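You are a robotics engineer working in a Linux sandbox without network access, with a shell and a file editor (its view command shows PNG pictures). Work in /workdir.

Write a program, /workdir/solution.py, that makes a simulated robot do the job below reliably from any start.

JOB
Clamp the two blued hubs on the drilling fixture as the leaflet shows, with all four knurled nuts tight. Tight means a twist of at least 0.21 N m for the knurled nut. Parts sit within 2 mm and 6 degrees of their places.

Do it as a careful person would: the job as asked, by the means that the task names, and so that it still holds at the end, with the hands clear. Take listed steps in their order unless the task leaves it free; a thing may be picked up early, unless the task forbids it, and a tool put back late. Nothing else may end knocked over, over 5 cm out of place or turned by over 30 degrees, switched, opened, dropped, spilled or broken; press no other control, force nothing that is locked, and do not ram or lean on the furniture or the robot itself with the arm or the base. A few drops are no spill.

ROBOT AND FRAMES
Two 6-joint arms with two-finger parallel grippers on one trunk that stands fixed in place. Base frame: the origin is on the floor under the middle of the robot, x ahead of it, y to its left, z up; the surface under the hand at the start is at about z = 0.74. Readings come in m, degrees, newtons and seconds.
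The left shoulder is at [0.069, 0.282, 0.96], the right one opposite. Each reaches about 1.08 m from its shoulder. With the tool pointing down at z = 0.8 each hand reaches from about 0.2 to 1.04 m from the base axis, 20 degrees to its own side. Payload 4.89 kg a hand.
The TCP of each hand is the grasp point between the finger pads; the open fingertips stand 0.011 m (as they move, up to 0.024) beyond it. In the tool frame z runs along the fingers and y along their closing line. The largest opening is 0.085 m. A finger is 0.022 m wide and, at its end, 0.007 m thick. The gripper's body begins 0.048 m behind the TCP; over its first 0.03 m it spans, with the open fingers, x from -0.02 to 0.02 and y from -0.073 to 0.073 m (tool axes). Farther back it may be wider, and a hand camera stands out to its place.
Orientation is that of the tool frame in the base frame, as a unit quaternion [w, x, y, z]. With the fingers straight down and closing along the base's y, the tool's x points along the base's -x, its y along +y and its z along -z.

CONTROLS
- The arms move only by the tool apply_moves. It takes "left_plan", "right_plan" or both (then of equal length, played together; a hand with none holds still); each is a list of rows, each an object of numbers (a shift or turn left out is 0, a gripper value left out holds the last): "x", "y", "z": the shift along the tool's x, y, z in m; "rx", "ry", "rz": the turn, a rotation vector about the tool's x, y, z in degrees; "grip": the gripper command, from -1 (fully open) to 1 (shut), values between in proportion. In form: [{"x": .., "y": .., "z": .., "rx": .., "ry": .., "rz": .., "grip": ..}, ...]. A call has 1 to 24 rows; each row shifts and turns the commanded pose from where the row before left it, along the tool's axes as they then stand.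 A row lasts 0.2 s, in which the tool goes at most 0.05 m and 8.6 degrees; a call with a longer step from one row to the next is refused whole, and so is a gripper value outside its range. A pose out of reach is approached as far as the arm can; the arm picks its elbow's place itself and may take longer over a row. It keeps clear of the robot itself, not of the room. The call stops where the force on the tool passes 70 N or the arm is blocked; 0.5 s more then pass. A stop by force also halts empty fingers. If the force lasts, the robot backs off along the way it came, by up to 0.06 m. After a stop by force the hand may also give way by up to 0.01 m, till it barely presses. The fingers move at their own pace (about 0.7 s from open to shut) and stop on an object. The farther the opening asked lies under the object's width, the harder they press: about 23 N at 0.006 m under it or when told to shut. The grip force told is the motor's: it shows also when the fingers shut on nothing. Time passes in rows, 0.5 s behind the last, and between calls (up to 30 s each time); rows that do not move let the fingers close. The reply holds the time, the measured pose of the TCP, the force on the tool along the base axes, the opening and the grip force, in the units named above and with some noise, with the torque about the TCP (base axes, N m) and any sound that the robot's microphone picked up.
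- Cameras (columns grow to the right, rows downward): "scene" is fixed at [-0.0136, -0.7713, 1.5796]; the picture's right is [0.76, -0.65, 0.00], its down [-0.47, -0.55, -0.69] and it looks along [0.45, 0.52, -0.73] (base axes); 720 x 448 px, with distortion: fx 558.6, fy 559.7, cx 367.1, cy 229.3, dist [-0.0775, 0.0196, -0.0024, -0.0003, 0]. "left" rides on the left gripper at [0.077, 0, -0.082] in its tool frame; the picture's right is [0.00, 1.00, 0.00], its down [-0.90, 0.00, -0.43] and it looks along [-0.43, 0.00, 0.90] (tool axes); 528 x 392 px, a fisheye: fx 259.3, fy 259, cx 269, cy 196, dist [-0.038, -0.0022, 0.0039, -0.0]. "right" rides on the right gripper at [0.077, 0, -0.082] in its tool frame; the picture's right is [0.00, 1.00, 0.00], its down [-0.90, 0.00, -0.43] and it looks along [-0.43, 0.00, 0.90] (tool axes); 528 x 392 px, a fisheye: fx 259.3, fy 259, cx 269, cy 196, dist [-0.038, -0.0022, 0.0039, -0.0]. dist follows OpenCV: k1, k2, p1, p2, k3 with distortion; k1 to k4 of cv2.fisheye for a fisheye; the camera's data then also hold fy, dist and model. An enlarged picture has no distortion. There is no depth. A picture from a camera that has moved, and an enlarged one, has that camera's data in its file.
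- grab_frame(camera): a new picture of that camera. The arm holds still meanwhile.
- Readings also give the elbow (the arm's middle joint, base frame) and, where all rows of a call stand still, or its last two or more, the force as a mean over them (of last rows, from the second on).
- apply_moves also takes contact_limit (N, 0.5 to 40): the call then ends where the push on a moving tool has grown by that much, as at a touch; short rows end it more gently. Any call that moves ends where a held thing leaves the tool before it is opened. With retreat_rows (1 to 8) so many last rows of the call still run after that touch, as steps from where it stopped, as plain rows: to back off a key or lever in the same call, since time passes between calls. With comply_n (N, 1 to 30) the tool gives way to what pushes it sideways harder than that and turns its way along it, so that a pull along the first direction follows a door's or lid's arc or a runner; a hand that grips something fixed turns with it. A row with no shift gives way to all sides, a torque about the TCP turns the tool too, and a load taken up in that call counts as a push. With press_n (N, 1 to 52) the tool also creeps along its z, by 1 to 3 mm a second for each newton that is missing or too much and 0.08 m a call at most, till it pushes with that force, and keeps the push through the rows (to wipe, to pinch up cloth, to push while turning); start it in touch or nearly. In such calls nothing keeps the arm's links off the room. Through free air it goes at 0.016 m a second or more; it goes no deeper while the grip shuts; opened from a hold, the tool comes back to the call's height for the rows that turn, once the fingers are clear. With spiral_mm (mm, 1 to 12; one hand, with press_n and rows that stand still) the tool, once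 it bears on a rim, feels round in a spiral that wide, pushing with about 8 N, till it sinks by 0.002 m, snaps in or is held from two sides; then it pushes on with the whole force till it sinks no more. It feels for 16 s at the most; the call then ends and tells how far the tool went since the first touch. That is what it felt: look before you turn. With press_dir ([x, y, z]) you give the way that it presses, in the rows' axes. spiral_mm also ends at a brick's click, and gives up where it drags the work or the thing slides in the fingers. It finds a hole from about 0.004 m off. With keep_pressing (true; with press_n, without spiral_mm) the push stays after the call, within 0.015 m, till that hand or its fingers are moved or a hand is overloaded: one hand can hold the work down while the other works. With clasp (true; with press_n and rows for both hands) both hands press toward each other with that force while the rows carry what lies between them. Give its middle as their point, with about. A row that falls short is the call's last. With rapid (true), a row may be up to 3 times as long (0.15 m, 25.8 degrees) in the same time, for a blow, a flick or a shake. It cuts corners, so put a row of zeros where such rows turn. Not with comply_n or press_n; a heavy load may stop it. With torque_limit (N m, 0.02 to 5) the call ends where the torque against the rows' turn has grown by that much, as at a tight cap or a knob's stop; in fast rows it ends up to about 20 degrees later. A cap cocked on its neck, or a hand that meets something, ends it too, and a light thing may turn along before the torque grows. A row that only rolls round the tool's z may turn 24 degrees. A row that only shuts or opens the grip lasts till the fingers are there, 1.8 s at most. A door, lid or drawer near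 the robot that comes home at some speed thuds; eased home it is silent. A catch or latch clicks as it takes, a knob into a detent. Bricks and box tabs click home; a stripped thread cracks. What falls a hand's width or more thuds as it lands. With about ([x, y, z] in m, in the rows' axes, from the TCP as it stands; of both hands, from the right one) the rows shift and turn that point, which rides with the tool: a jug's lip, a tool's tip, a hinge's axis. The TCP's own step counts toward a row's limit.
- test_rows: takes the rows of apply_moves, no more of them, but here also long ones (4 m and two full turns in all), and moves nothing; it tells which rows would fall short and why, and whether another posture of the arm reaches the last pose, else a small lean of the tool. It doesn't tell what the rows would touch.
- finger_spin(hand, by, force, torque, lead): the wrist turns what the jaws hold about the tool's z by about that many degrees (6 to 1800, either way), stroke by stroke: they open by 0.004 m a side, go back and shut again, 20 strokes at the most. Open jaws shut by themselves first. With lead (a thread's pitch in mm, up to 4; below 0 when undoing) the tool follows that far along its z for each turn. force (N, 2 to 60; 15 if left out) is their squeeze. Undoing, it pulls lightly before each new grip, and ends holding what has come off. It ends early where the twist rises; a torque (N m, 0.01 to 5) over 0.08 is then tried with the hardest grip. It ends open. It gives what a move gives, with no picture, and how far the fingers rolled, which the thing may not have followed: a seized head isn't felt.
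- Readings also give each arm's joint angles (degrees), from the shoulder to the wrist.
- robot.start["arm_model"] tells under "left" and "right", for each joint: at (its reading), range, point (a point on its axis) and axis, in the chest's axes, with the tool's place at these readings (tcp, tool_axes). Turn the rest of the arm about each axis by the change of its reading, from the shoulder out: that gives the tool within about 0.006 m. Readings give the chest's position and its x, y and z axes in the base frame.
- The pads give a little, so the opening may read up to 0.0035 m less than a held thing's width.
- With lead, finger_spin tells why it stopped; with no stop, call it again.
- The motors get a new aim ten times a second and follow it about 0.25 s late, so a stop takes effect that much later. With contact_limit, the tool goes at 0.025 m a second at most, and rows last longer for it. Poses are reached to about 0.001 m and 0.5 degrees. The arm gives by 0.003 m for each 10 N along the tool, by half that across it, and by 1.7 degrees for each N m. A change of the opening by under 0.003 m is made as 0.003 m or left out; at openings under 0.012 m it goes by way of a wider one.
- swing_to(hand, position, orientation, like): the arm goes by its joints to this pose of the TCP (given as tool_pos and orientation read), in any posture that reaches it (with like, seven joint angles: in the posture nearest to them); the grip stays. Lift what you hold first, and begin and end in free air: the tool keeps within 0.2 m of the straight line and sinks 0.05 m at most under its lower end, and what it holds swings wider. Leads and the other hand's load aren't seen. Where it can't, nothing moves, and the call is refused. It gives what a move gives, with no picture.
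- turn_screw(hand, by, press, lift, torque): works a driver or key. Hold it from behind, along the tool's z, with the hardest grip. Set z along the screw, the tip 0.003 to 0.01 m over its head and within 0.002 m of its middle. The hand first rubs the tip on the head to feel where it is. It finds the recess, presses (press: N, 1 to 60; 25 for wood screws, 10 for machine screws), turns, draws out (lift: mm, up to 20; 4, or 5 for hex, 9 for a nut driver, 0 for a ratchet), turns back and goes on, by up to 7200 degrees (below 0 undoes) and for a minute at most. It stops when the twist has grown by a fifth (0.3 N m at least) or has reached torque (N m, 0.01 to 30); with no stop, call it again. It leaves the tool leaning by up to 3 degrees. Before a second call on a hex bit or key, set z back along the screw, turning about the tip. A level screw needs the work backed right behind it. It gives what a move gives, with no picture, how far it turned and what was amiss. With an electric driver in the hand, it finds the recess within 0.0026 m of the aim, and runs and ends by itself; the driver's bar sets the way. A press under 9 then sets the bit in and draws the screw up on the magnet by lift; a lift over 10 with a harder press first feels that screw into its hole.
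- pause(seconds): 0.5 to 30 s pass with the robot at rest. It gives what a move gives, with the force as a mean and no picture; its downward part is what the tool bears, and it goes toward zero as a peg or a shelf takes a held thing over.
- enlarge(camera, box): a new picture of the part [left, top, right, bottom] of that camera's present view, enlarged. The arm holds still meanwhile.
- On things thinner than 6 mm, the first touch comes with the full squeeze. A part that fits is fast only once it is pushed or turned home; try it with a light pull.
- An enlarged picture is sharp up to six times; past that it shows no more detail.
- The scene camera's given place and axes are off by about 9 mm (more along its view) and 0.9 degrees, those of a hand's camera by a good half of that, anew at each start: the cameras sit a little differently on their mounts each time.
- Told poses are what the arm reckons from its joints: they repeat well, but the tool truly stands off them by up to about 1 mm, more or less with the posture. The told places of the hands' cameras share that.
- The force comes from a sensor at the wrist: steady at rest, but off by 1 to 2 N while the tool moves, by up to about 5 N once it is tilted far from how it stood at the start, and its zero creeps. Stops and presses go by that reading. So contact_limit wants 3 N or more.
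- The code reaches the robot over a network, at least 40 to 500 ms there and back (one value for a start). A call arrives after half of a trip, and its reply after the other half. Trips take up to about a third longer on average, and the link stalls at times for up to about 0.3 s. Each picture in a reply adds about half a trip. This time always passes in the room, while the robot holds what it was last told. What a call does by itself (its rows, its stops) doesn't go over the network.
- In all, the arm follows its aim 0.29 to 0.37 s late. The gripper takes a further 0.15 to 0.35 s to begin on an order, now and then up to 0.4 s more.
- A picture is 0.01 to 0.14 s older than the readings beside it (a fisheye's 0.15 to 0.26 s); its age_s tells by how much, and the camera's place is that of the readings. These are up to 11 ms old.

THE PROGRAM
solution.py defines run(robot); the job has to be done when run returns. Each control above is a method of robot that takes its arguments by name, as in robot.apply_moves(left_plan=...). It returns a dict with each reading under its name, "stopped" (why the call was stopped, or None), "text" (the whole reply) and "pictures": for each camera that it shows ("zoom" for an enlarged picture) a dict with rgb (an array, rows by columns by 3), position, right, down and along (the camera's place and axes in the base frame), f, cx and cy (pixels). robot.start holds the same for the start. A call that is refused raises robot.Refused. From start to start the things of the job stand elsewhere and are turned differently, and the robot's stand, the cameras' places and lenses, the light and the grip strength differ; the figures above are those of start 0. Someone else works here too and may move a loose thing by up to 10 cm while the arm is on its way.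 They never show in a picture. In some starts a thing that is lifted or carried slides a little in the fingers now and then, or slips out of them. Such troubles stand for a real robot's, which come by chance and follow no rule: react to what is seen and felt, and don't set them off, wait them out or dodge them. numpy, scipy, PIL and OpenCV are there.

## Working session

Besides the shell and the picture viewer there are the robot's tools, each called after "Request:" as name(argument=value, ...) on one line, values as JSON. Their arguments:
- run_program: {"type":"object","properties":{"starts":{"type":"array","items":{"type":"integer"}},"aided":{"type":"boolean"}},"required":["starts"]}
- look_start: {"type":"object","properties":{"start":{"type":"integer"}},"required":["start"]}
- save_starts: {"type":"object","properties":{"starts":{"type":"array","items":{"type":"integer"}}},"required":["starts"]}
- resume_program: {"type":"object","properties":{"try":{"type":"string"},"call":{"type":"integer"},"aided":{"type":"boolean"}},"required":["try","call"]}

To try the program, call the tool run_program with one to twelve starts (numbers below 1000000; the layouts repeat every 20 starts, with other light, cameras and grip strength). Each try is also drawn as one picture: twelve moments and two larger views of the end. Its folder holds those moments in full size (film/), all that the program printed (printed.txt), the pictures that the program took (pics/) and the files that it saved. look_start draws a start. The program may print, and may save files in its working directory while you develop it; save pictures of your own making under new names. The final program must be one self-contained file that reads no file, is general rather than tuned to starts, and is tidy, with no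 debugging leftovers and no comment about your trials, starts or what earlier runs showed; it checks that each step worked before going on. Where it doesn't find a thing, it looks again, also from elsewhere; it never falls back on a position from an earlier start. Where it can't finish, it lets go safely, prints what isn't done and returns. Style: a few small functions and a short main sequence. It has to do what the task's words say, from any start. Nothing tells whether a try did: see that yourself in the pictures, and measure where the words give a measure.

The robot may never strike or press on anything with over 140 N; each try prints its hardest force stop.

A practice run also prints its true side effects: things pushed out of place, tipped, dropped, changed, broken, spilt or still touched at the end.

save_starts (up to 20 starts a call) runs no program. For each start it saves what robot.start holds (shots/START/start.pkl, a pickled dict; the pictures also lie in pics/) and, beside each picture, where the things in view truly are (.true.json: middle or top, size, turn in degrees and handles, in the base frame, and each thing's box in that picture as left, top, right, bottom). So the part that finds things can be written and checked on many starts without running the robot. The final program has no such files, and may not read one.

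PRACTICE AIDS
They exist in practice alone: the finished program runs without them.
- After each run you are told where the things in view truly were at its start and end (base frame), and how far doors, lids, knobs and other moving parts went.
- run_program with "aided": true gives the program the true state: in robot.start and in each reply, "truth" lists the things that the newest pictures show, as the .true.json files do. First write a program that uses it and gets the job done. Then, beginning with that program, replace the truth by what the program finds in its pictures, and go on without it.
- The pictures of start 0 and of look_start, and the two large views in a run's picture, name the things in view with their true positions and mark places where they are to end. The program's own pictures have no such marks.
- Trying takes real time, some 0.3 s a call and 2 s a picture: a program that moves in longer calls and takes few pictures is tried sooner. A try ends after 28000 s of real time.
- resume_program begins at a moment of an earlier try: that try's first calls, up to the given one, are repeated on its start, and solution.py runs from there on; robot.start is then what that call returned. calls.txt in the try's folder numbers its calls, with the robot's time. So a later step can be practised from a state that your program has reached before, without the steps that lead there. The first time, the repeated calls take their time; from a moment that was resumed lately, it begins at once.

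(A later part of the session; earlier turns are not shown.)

```bash
cd /workdir; ls; ls src dev; cat src/*.py; cat /tmp/t.py
```

```text
dev
pics
runs
shots
solution.py
src
start0
dev:
base.py
mont.py
vis.py

src:
10_base.py
20_arm.py
30_view.py
"""Clamp the two hubs on the drilling fixture, in the order of the leaflet.

Lengths are in metres, angles in degrees and poses are 4x4 matrices in the base frame.
A part's own frame lies in the middle of its underside, with z up; a strap's x points to its nose.
"""
from dataclasses import dataclass, field
from itertools import product

import cv2
import numpy as np
from numpy.linalg import inv, norm
from scipy.ndimage import map_coordinates
from scipy.optimize import least_squares
from scipy.spatial.transform import Rotation

MM = 0.001
BENCH = 0.740
PLATE_HALF = np.array([110, 135]) * MM
PLATE_TOP = BENCH + 25 * MM


class Trouble(Exception):
    """A step did not work out."""


# ---------------------------------------------------------------- geometry

def frame(x=0.0, y=0.0, z=0.0, yaw=0.0, tilt=0.0):
    """A pose that is tilted about y and then turned about the vertical."""
    pose = np.eye(4)
    pose[:3, :3] = Rotation.from_euler("ZY", [yaw, tilt], degrees=True).as_matrix()
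    pose[:3, 3] = x, y, z
    return pose


def nudge(step):
    """The pose for a shift and a rotation vector (radians), given as six numbers."""
    pose = frame(*step[:3])
    pose[:3, :3] = Rotation.from_rotvec(step[3:6]).as_matrix()
    return pose


def raised(pose, height):
    return frame(z=height) @ pose


def carry(pose, points):
    return np.asarray(points) @ pose[:3, :3].T + pose[:3, 3]


def heading(pose):
    return np.degrees(np.arctan2(-pose[0, 1], pose[1, 1]))


def wrap(angle):
    return (angle + 180) % 360 - 180


def unit(vectors):
    return vectors / np.maximum(norm(vectors, axis=-1, keepdims=True), 1e-12)


def gap(pose, other):
    """Level distance between two poses."""
    return norm(pose[:2, 3] - other[:2, 3])


FINGERS_DOWN = frame(tilt=180)


# ---------------------------------------------------------------- arms

class Arm:
    """One arm with its gripper and its hand camera."""

    TRAVEL_HEIGHT = BENCH + 0.17

    def __init__(self, robot, name):
        self.robot, self.name, self.reading = robot, name, robot.start
        self.side = 1 if name == "left" else -1
        self.base = np.add(robot.start["arm_model"][name]["point"][0], robot.start["chest position"])
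        self.aim = self.pose
        self.lens = robot.start["pictures"][name]
        self.camera = inv(self.pose) @ camera_pose(self.lens)
        self.mount = np.eye(4)

    def read(self, key):
        return np.array(self.reading[f"{self.name}_{key}"])

    @property
    def pose(self):
        pose = frame(*self.read("tool_pos"))
        pose[:3, :3] = Rotation.from_quat(np.roll(self.read("orientation"), -1)).as_matrix()
        return pose

    def posture(self, pose):
        """Distance from shoulder to wrist, and the wrist's roll, with the tool at this pose."""
        wrist = pose[:3, 3] - 0.242 * pose[:3, 2] - self.base
        swing = np.arctan2(wrist[1], wrist[0]) + self.side * np.arcsin(0.134 / max(norm(wrist[:2]), 0.135))
        across = np.array([-np.sin(swing), np.cos(swing), 0])
        ahead = unit(np.cross(pose[:3, 2], across))
        stretch = norm(wrist - 0.1 * ahead + self.side * 0.134 * across)
        return stretch, np.degrees(np.arctan2(ahead @ pose[:3, 1], -ahead @ pose[:3, 0]))

    def between(self, start, end, step=0.04, turn=8.0):
        """Poses from start to end, turning the way that the wrist allows and skirting the arm's base."""
        spin = wrap(heading(end) - heading(start))
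        rolled = self.posture(start)[1] - self.posture(end)[1]
        spin += 360 * np.round((rolled - spin) / 360)
        lean = Rotation.from_matrix((inv(frame(yaw=spin) @ start) @ end)[:3, :3]).as_rotvec()
        shift = end[:3, 3] - start[:3, 3]
        count = int(max(norm(shift) / step, (abs(spin) + np.degrees(norm(lean))) / turn)) + 1
        radii = [min(norm(pose[:2, 3] - self.base[:2]), 0.4) for pose in (start, end)]
        poses = []
        for share in np.arange(1, count + 1) / count:
            pose = frame(yaw=spin * share) @ start @ nudge(np.r_[0, 0, 0, lean * share])
            pose[:3, 3] = start[:3, 3] + shift * share
            out = pose[:2, 3] - self.base[:2]
            pose[:2, 3] += unit(out) * max(0.0, np.interp(share, (0, 1), radii) - norm(out))
            poses.append(pose)
        return poses

    def route(self, target, height, **pace):
        """Poses that lead up to the given height, across and down to the target."""
        height = max(height, min(self.aim[2, 3], target[2, 3]))
        corners = [self.aim] + [raised(p, max(0.0, height - p[2, 3])) for p in (self.aim, target)] + [target]
        return [pose for a, b in zip(corners, corners[1:]) for pose in self.between(a, b, **pace)]

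    def rows(self, poses):
        steps = [inv(a) @ b for a, b in zip([self.aim] + poses, poses)]
        numbers = [np.r_[s[:3, 3], Rotation.from_matrix(s[:3, :3]).as_rotvec(degrees=True)] for s in steps]
        return [dict(zip(("x", "y", "z", "rx", "ry", "rz"), map(float, row))) for row in numbers]

    def can_reach(self, target):
        rows = self.rows(self.route(target, self.TRAVEL_HEIGHT, step=0.2, turn=45))
        return "fall short" not in self.robot.test_rows(**{f"{self.name}_plan": rows})["text"]

    def note(self, reading, aim=None):
        """Keep a reply, and draw the remembered aim toward the measured pose."""
        self.reading = reading
        pose = self.pose
        off = inv(pose) @ (pose if aim is None else aim)
        turn = Rotation.from_matrix(off[:3, :3]).as_rotvec()
        on_track = norm(off[:3, 3]) < 1.2 * MM and norm(turn) < np.radians(0.7)
        self.aim = pose @ nudge(np.r_[off[:3, 3], turn] * (0.6 if on_track else 0.0))
        return reading["stopped"]

    def follow(self, poses, **options):
        """Run through the poses; returns why the arm stopped early, or None."""
        while poses:
            batch, poses = poses[:24], poses[24:]
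            reading = self.robot.apply_moves(**{f"{self.name}_plan": self.rows(batch)}, **options)
            if self.note(reading, None if reading["stopped"] else batch[-1]):
                return reading["stopped"]
        return None

    def move(self, target, step=0.04, **options):
        return self.follow(self.between(self.aim, target, step) + [target], **options)

    def travel(self, target, height=TRAVEL_HEIGHT):
        stopped = self.follow(self.route(target, height) + [target])
        if stopped or norm(self.pose[:3, 3] - target[:3, 3]) > 5 * MM:
            raise Trouble(f"the {self.name} arm did not get to its place ({stopped or 'out of reach'})")

    def set_opening(self, width):
        grip = float(np.clip(1 - 2 * width / 0.085, -1, 1))
        self.note(self.robot.apply_moves(**{f"{self.name}_plan": [{"grip": grip}]}), self.aim)
        return float(self.read("grip_width"))

    def park(self):
        rest = frame(0.36, 0.66 * self.side, BENCH + 0.38, 45 * self.side) @ FINGERS_DOWN
        if gap(self.aim, rest) > 0.02:
            self.travel(rest, BENCH + 0.33)

    def overhead(self, spot, height, yaw, lean=0.0):
        """A reachable tool pose that has the camera as nearly as may be at this height over the spot."""
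        pose = frame(yaw=yaw, tilt=lean) @ FINGERS_DOWN
        pose[:3, 3] = np.r_[spot[:2], BENCH + height] - carry(pose, self.camera[:3, 3])
        while not 0.25 < self.posture(pose)[0] < 0.795:
            outward = unit(pose[:2, 3] - self.base[:2])
            pose[:2, 3] += outward * (0.01 if self.posture(pose)[0] < 0.5 else -0.01)
        return pose

    def look(self, point, radius):
        """An enlarged picture of the ball round this point."""
        local = carry(inv(self.pose @ self.camera @ self.mount), point)
        angle = np.arctan2(norm(local[:2]), local[2])
        middle = np.array([self.lens["cx"], self.lens["cy"]]) + self.lens["f"] * angle * unit(local[:2])
        size = np.array(self.lens["rgb"].shape[1::-1])
        half = np.clip(self.lens["f"] * np.arctan(radius / norm(local)), size[0] / 12, size[1] / 2)
        middle = np.clip(middle, half, size - half)
        box = [int(edge) for edge in np.r_[middle - half, middle + half]]
        return View(self.robot.enlarge(camera=self.name, box=box)["pictures"]["zoom"], self.mount)


# ---------------------------------------------------------------- pictures

def camera_pose(picture):
    pose = frame(*picture["position"])
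    axes = np.array([picture["right"], picture["down"], picture["along"]]).T
    pose[:3, :3] = Rotation.from_matrix(axes).as_matrix()
    return pose


class View:
    """An enlarged picture, with its camera's pose corrected by the mount's calibration."""

    def __init__(self, picture, mount):
        self.rgb = picture["rgb"].astype(np.float32)
        self.focal, self.centre = picture["f"], np.array([picture["cx"], picture["cy"]])
        self.told = camera_pose(picture)
        self.pose = self.told @ mount

    def pixels(self, points):
        local = (points - self.pose[:3, 3]) @ self.pose[:3, :3]
        return self.focal * local[..., :2] / np.maximum(local[..., 2:], 1e-3) + self.centre

import pickle
SHOTS=[]
_look=Arm.look
def look(arm,point,radius,tag):
    v=_look(arm,point,radius)
    SHOTS.append(dict(rgb=v.rgb.astype(np.uint8),f=v.focal,cx=v.centre[0],cy=v.centre[1],position=v.told[:3,3],right=v.told[:3,0],down=v.told[:3,1],along=v.told[:3,2],tag=tag,hand=arm.name,tool=arm.pose,point=np.array(point),camera=arm.camera))
    return v
PL={0:(.445,-.15),1:(.53,-.15),2:(.536,-.14),3:(.434,-.088),4:(.48,-.106),5:(.478,-.044),6:(.644,-.04),7:(.43,-.032),8:(.8,-.1),9:(.62,.09),10:(.432,-.018),11:(.696,.0),12:(.48,.036),13:(.66,-.12),14:(.53,-.136),15:(.6,-.07),16:(.498,-.036),17:(.5,-.1),18:(.46,-.1),19:(.496,.054)}
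KEY={0:.6652,1:.5425,2:.5246,3:.5881,4:.5545,5:.559,6:.5855,7:.5005,8:.6889,9:.5391,10:.5637,11:.5804,12:.5547,13:.5725,14:.5242,15:.5537,16:.4959,17:.6675,18:.6565,19:.5042}
KY={0:.3243,1:.2492,2:.1982,3:.4467,4:.4212,5:.2935,6:.3008,7:.2547,8:.3066,9:.3787,10:.3515,11:.3545,12:.4201,13:.3215,14:.199,15:.2925,16:.4713,17:.4143,18:.2724,19:.5051}
def run(robot):
    p=robot.start['left_tool_pos']; r=robot.start['right_tool_pos']
    s=min(KEY,key=lambda k:abs(KEY[k]-p[0])+abs(KY[k]-p[1])+(abs(r[1]-{4:-.1037,12:-.113}.get(k,r[1]))))
    P=np.r_[PL[s],PLATE_TOP]
    L,R=Arm(robot,'left'),Arm(robot,'right')
    L.park()
    R.travel(R.overhead((0.52,-0.05),0.48,0,10),BENCH+0.33); look(R,[0.6,-0.05,BENCH],0.4,'first')
    for a,other in ((R,L),(L,R)):
        other.park()
        for yaw,dx,dy,h in ((-100,-.03,.05,.30),(-30,.02,-.06,.33),(30,-.05,.06,.28),(100,.0,-.05,.31)):
            yaw+=-25*a.side
            ahead=frame(yaw=yaw)[:2,0]
            a.travel(a.overhead(P[:2]+[dx,dy]-0.05*ahead,h,yaw)); look(a,P,0.19,'plate')
        for dx,dy in ((-.1,.22),(.13,.22),(.13,.45),(-.1,.45)):
            spot=P+[dx,dy*a.side,0]
            a.travel(a.overhead(spot[:2]-[0.02,0],0.38,0,8)); look(a,spot,0.21,'survey')
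    pickle.dump(SHOTS,open('shots.pkl','wb'))
```

```bash
cd /workdir; cat /tmp/cal.py; cat dev/vis.py; cat dev/mont.py; python3 -c "
import json
print(json.dumps(json.load(open('shots/0/pics/000_scene.true.json')))[:1500])"
```

```text
import sys; sys.path.insert(0,'/workdir/dev')
from vis import *
S=[s for s in pickle.load(open('runs/005_start0/shots.pkl','rb')) if s['tag']=='plate']
cams=[Cam(s) for s in S]
print(cams[0].on([[72,176],[450,173],[405,443],[124,445]],0.765), S[0]['f'],S[0]['cx'],S[0]['cy'])
def model(q):
    cx,cy,z,yaw,a,b=q
    t=np.linspace(-.95,.95,30); P=[];N=[]
    for sx in (-1,1):
        P+= [[sx*a,b*k,0] for k in t]; N+=[[sx,0,0]]*30
        P+= [[a*k,sx*b,0] for k in t]; N+=[[0,sx,0]]*30
    R=Rot.from_euler('z',yaw).as_matrix()
    return np.array(P)@R.T+[cx,cy,z], np.array(N)@R.T
c=cams[0].on([[72,176],[450,173],[405,443],[124,445]],0.765)
x=np.r_[c.mean(0),0,0.11,0.125,np.zeros(7)]
for reach in [14,8,4,2,2]:
    obs=[]
    P,N=model(x[:6])
    for c in cams:
        c.set(x[6:]); u=c.px(P); T=np.cross(N,[0,0,1]); tt=c.px(P+T*1e-3)-u; n=np.c_[tt[:,1],-tt[:,0]]; n/=np.linalg.norm(n,axis=1)[:,None]
        n*=np.sign(((c.px(P+N*1e-3)-u)*n).sum(1))[:,None]
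        e,w=edges(c.img[...,2],u,n,reach,-1); obs.append((e,n,w>4))
    def res(x):
        P,N=model(x[:6]); return np.concatenate([((c.set(x[6:]).px(P)-e)*n).sum(1)[k] for c,(e,n,k) in zip(cams,obs)])
    r=least_squares(res,x,loss='soft_l1',f_scale=0.3,x_scale='jac'); x=r.x
    print(reach,np.round(x,5),np.median(abs(r.fun)))
P,N=model(x[:6])
for c,(e,n,k) in zip(cams,obs):
    d=((c.set(x[6:]).px(P)-e)*n).sum(1); print([round(float(np.median(d[i*30:i*30+30][k[i*30:i*30+30]])),2) if k[i*30:i*30+30].any() else None for i in range(4)])
np.save('/tmp/x0.npy',x)
import numpy as np, cv2, pickle
from scipy.spatial.transform import Rotation as Rot
from scipy.optimize import least_squares
from scipy.ndimage import map_coordinates, gaussian_filter1d
from PIL import Image
class Cam:
    def __init__(s,p,cal=np.zeros(7)):
        s.pic=p; s.rgb=p['rgb']; s.R0=np.array([p['right'],p['down'],p['along']]).T
        u,_,vt=np.linalg.svd(s.R0); s.R0=u@vt
        s.p0=np.array(p['position']); s.c=np.array([p['cx'],p['cy']]); s.set(cal)
        s.img=cv2.GaussianBlur(s.rgb.astype(np.float32),(0,0),0.8); s.g=s.img.mean(2)
    def set(s,cal):
        s.R=s.R0@Rot.from_rotvec(cal[3:6]).as_matrix(); s.p=s.p0+s.R0@cal[:3]; s.f=s.pic['f']*(1+cal[6]); return s
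    def px(s,X):
        v=(np.asarray(X)-s.p)@s.R; return s.f*v[...,:2]/v[...,2:]+s.c
    def ray(s,u):
        u=np.asarray(u,float); v=np.concatenate([(u-s.c)/s.f,np.ones(u.shape[:-1]+(1,))],-1); return v@s.R.T
    def on(s,u,z):
        d=s.ray(u); return s.p+d*((z-s.p[2])/d[...,2:])
def edges(img,u,n,reach,pol):
    t=np.arange(-reach,reach+.01,0.5)
    P=u[:,None]+n[:,None]*t[None,:,None]
    pr=map_coordinates(img,[P[...,1],P[...,0]],order=1,mode='nearest')
    g=np.gradient(pr,axis=1)*2; g=np.abs(g) if pol==0 else g*pol
    k=np.clip(g.argmax(1),1,len(t)-2); i=np.arange(len(u))
    a,b,c=g[i,k-1],g[i,k],g[i,k+1]
    off=t[k]+0.5*np.clip(0.5*(a-c)/np.minimum(a-2*b+c,-1e-6),-1,1)
    ok=(P[:,0].min(1)>1)&(P[:,-1].min(1)>1)&(P[:,0].max(1)<img.shape[0]-2)&(P[:,-1].max(1)<img.shape[0]-2)
    return u+n*off[:,None],b*ok
import sys, numpy as np
from PIL import Image
out=sys.argv[1]; ncol=int(sys.argv[2]); rot=sys.argv[3]=='r'
ims=[Image.open(f).convert('RGB') for f in sys.argv[4:]]
if rot: ims=[i.rotate(180) for i in ims]
w=max(i.width for i in ims); h=max(i.height for i in ims)
nr=(len(ims)+ncol-1)//ncol
M=Image.new('RGB',(w*ncol,h*nr))
for k,i in enumerate(ims): M.paste(i,((k%ncol)*w,(k//ncol)*h))
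M.save(out)
{"time_s": 0.0, "things": [{"name": "nest ring", "centre": [0.317, 0.082, 0.756], "size": [0.058, 0.058, 0.032], "yaw": -56.0, "tilt": 0, "foot_top_z": [0.74, 0.772], "box": [218, 190, 247, 219]}, {"name": "blued hub", "centre": [0.406, -0.437, 0.776], "size": [0.066, 0.066, 0.072], "yaw": -52.0, "tilt": 0, "foot_top_z": [0.74, 0.812], "box": [413, 314, 452, 356]}, {"name": "nest ring", "centre": [0.345, 0.214, 0.756], "size": [0.058, 0.058, 0.032], "yaw": -92.0, "tilt": 0, "foot_top_z": [0.74, 0.772], "box": [200, 156, 228, 182]}, {"name": "blued hub", "centre": [0.575, -0.505, 0.776], "size": [0.066, 0.066, 0.072], "yaw": -22.0, "tilt": 0, "foot_top_z": [0.74, 0.812], "box": [507, 287, 546, 329]}, {"name": "heel post", "centre": [0.566, -0.058, 0.765], "size": [0.018, 0.018, 0.05], "yaw": 69.0, "tilt": 0, "foot_top_z": [0.74, 0.79], "box": [358, 176, 367, 192]}, {"name": "strap clamp", "centre": [0.293, -0.249, 0.746], "size": [0.025, 0.076, 0.012], "yaw": -87.0, "tilt": 0, "foot_top_z": [0.74, 0.752], "box": [295, 294, 335, 327]}, {"name": "thick washer", "centre": [0.48, 0.228, 0.768], "size": [0.023, 0.023, 0.005], "yaw": -82.0, "tilt": 0, "foot_top_z": [0.766, 0.771], "box": [255, 135, 264, 142]}, {"name": "heel post", "centre": [0.32, -0.116, 0.765], "size": [0.018, 0.018, 0.05], "yaw": -83.0, "tilt": 0, "foot_top_z": [0.74, 0.79], "box": [280, 245, 290, 264]}, {"name": "strap clamp", "centre": [0.58, -0.267, 0.746], "size": [0.025, 0.076, 0.012], "yaw": -173.0, "tilt"
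```

```bash
cd /workdir; cat > dev/data.py <<'EOF'
import pickle, json, glob, numpy as np
def shots(n):
    f=glob.glob(f'/workdir/runs/01[0-2]_start{n}/shots.pkl')[0]
    return pickle.load(open(f,'rb'))
def truth(n):
    T={}
    for cam in ('scene','right','left'):
        for t in json.load(open(f'/workdir/shots/{n}/pics/000_{cam}.true.json'))['things']:
            T[(t['name'],tuple(t['centre']))]=t
    return list(T.values())
EOF
python3 -c "
import sys; sys.path.insert(0,'dev')
from data import *
from PIL import Image
S=shots(0)
M=Image.new('RGB',(528*3,528*3))
for k,i in enumerate([0,1,2,5,6,7,13,14,15]):
    M.paste(Image.fromarray(S[i]['rgb']).rotate(180),((k%3)*528,(k//3)*528))
M.save('/tmp/m.png')
"
```

```text
(no output)
```

View /tmp/m.png

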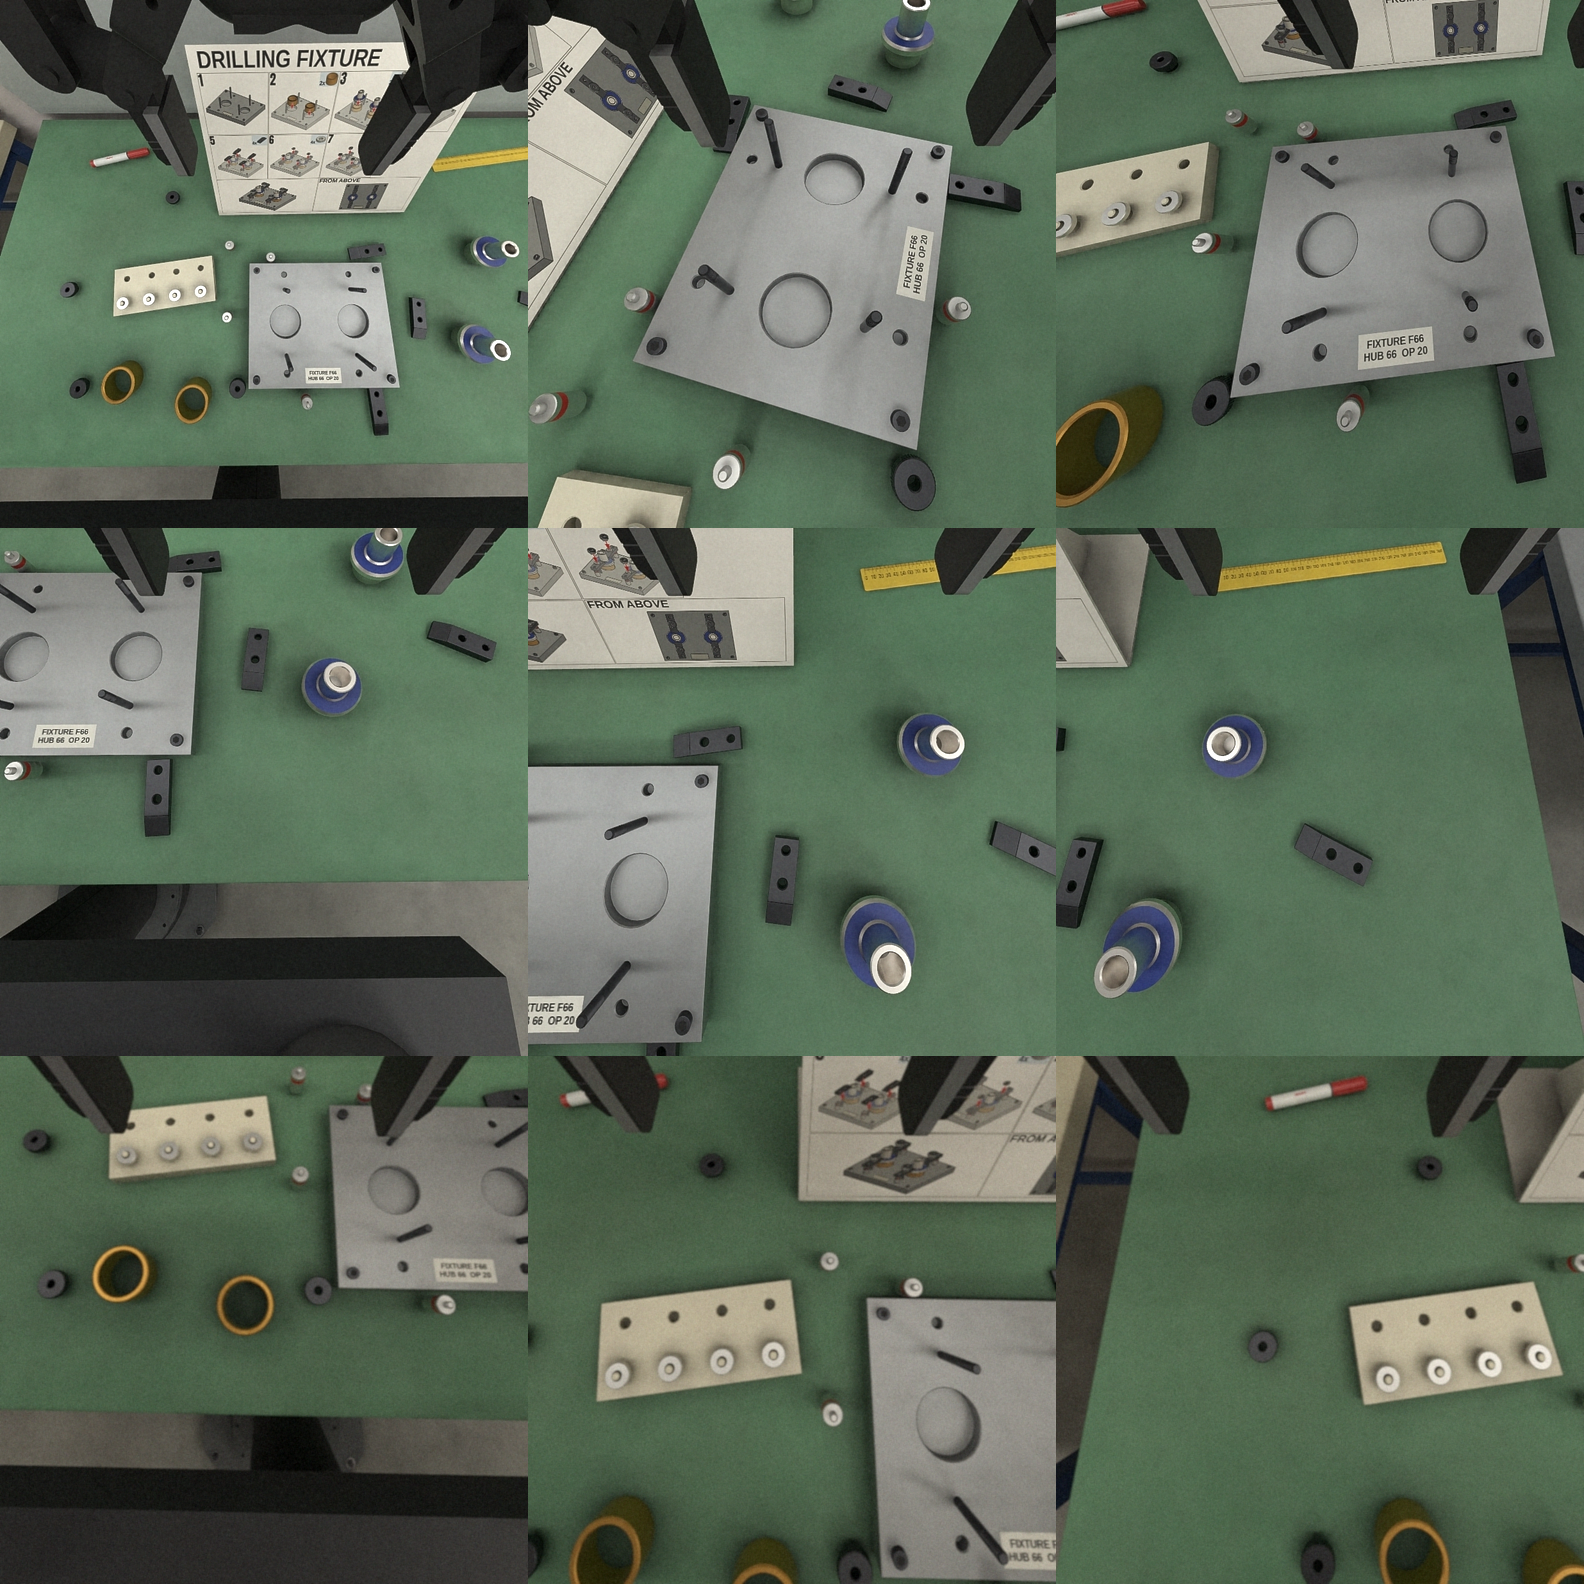

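```bash
cd /workdir; cat > /tmp/col.py <<'EOF'
import sys; sys.path.insert(0,'dev')
from data import *
import cv2
np.set_printoptions(precision=2,suppress=True,linewidth=200)
for n in range(20):
    S=shots(n); T=truth(n)
    out=[]
    for hand in ('right','left'):
        G=[]
        for s in S:
            if s['hand']!=hand: continue
            im=cv2.blur(s['rgb'].astype(np.float32),(5,5)).reshape(-1,3)+1
            g=(im[:,1]>1.15*im[:,0])&(im[:,1]>1.1*im[:,2])&(im[:,1]>40)
            G.append(np.median(im[g],0))
        G=np.array(G); m=np.median(G,0)
        out.append(f"{m.round()} G {G[:,1].min():.0f}-{G[:,1].max():.0f} r/g {np.log(m[0]/m[1]):.2f} b/g {np.log(m[2]/m[1]):.2f}")
    print(n,len(T),{t['foot_top_z'][0] for t in T},*out)
EOF
python3 /tmp/col.py
```

```text
0 16 {0.74, 0.766} [ 86. 114.  88.] G 101-125 r/g -0.28 b/g -0.26 [74. 96. 72.] G 89-102 r/g -0.25 b/g -0.29
1 16 {0.74, 0.766} [ 81. 103.  78.] G 97-115 r/g -0.24 b/g -0.28 [74. 96. 71.] G 93-102 r/g -0.26 b/g -0.30
2 16 {0.74, 0.766} [ 98. 129. 101.] G 104-148 r/g -0.27 b/g -0.24 [65. 89. 69.] G 81-93 r/g -0.30 b/g -0.25
3 16 {0.74, 0.766} [ 98. 127.  98.] G 114-140 r/g -0.26 b/g -0.26 [ 89. 115.  89.] G 109-129 r/g -0.26 b/g -0.26
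4 16 {0.74, 0.766, 0.736} [73. 93. 69.] G 88-110 r/g -0.25 b/g -0.30 [63. 87. 68.] G 84-95 r/g -0.32 b/g -0.24
5 16 {0.74, 0.766} [70. 97. 77.] G 87-111 r/g -0.32 b/g -0.24 [64. 90. 72.] G 81-99 r/g -0.33 b/g -0.22
6 16 {0.74, 0.766} [104. 126.  94.] G 109-171 r/g -0.20 b/g -0.30 [ 83. 109.  82.] G 105-114 r/g -0.27 b/g -0.28
7 16 {0.74, 0.766} [ 69. 104.  86.] G 96-125 r/g -0.40 b/g -0.19 [ 80. 101.  77.] G 94-107 r/g -0.24 b/g -0.28
8 16 {0.74, 0.766} [ 85. 109.  84.] G 84-119 r/g -0.25 b/g -0.26 [69. 90. 69.] G 81-101 r/g -0.27 b/g -0.27
9 16 {0.74, 0.766} [ 98. 122.  90.] G 115-149 r/g -0.22 b/g -0.31 [ 93. 119.  90.] G 109-128 r/g -0.24 b/g -0.28
10 16 {0.74, 0.766} [ 83. 110.  87.] G 99-115 r/g -0.28 b/g -0.23 [ 79. 106.  84.] G 102-116 r/g -0.29 b/g -0.24
11 16 {0.74, 0.766} [ 89. 114.  84.] G 101-139 r/g -0.25 b/g -0.31 [ 86. 114.  85.] G 108-121 r/g -0.28 b/g -0.30
12 16 {0.74, 0.766} [ 88. 122.  98.] G 110-133 r/g -0.33 b/g -0.23 [ 88. 115.  89.] G 108-134 r/g -0.27 b/g -0.25
13 16 {0.74, 0.766} [ 83. 105.  79.] G 92-118 r/g -0.23 b/g -0.28 [71. 94. 73.] G 86-102 r/g -0.29 b/g -0.25
14 16 {0.74, 0.766} [ 92. 118.  90.] G 102-140 r/g -0.25 b/g -0.27 [79. 98. 74.] G 89-102 r/g -0.23 b/g -0.29
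15 16 {0.74, 0.766} [ 89. 118.  91.] G 105-147 r/g -0.28 b/g -0.26 [76. 96. 70.] G 88-102 r/g -0.23 b/g -0.31
16 16 {0.74, 0.766} [ 84. 109.  86.] G 100-122 r/g -0.26 b/g -0.23 [ 95. 113.  87.] G 109-128 r/g -0.18 b/g -0.26
17 16 {0.74, 0.766} [78. 99. 77.] G 92-115 r/g -0.23 b/g -0.25 [76. 98. 74.] G 92-113 r/g -0.25 b/g -0.28
18 16 {0.74, 0.766} [78. 97. 72.] G 81-109 r/g -0.22 b/g -0.30 [68. 89. 69.] G 82-96 r/g -0.28 b/g -0.26
19 16 {0.74, 0.766} [63. 86. 71.] G 78-103 r/g -0.31 b/g -0.19 [63. 85. 72.] G 81-92 r/g -0.30 b/g -0.17
```

```bash
cd /workdir; python3 -c "
import sys; sys.path.insert(0,'dev')
from data import *
from PIL import Image
M=Image.new('RGB',(396*5,396*4))
for n in range(20):
    S=shots(n)
    M.paste(Image.fromarray(S[0]['rgb']).rotate(180).resize((396,396),Image.LANCZOS),((n%5)*396,(n//5)*396))
M.save('/tmp/m.png')
"
```

```text
(no output)
```

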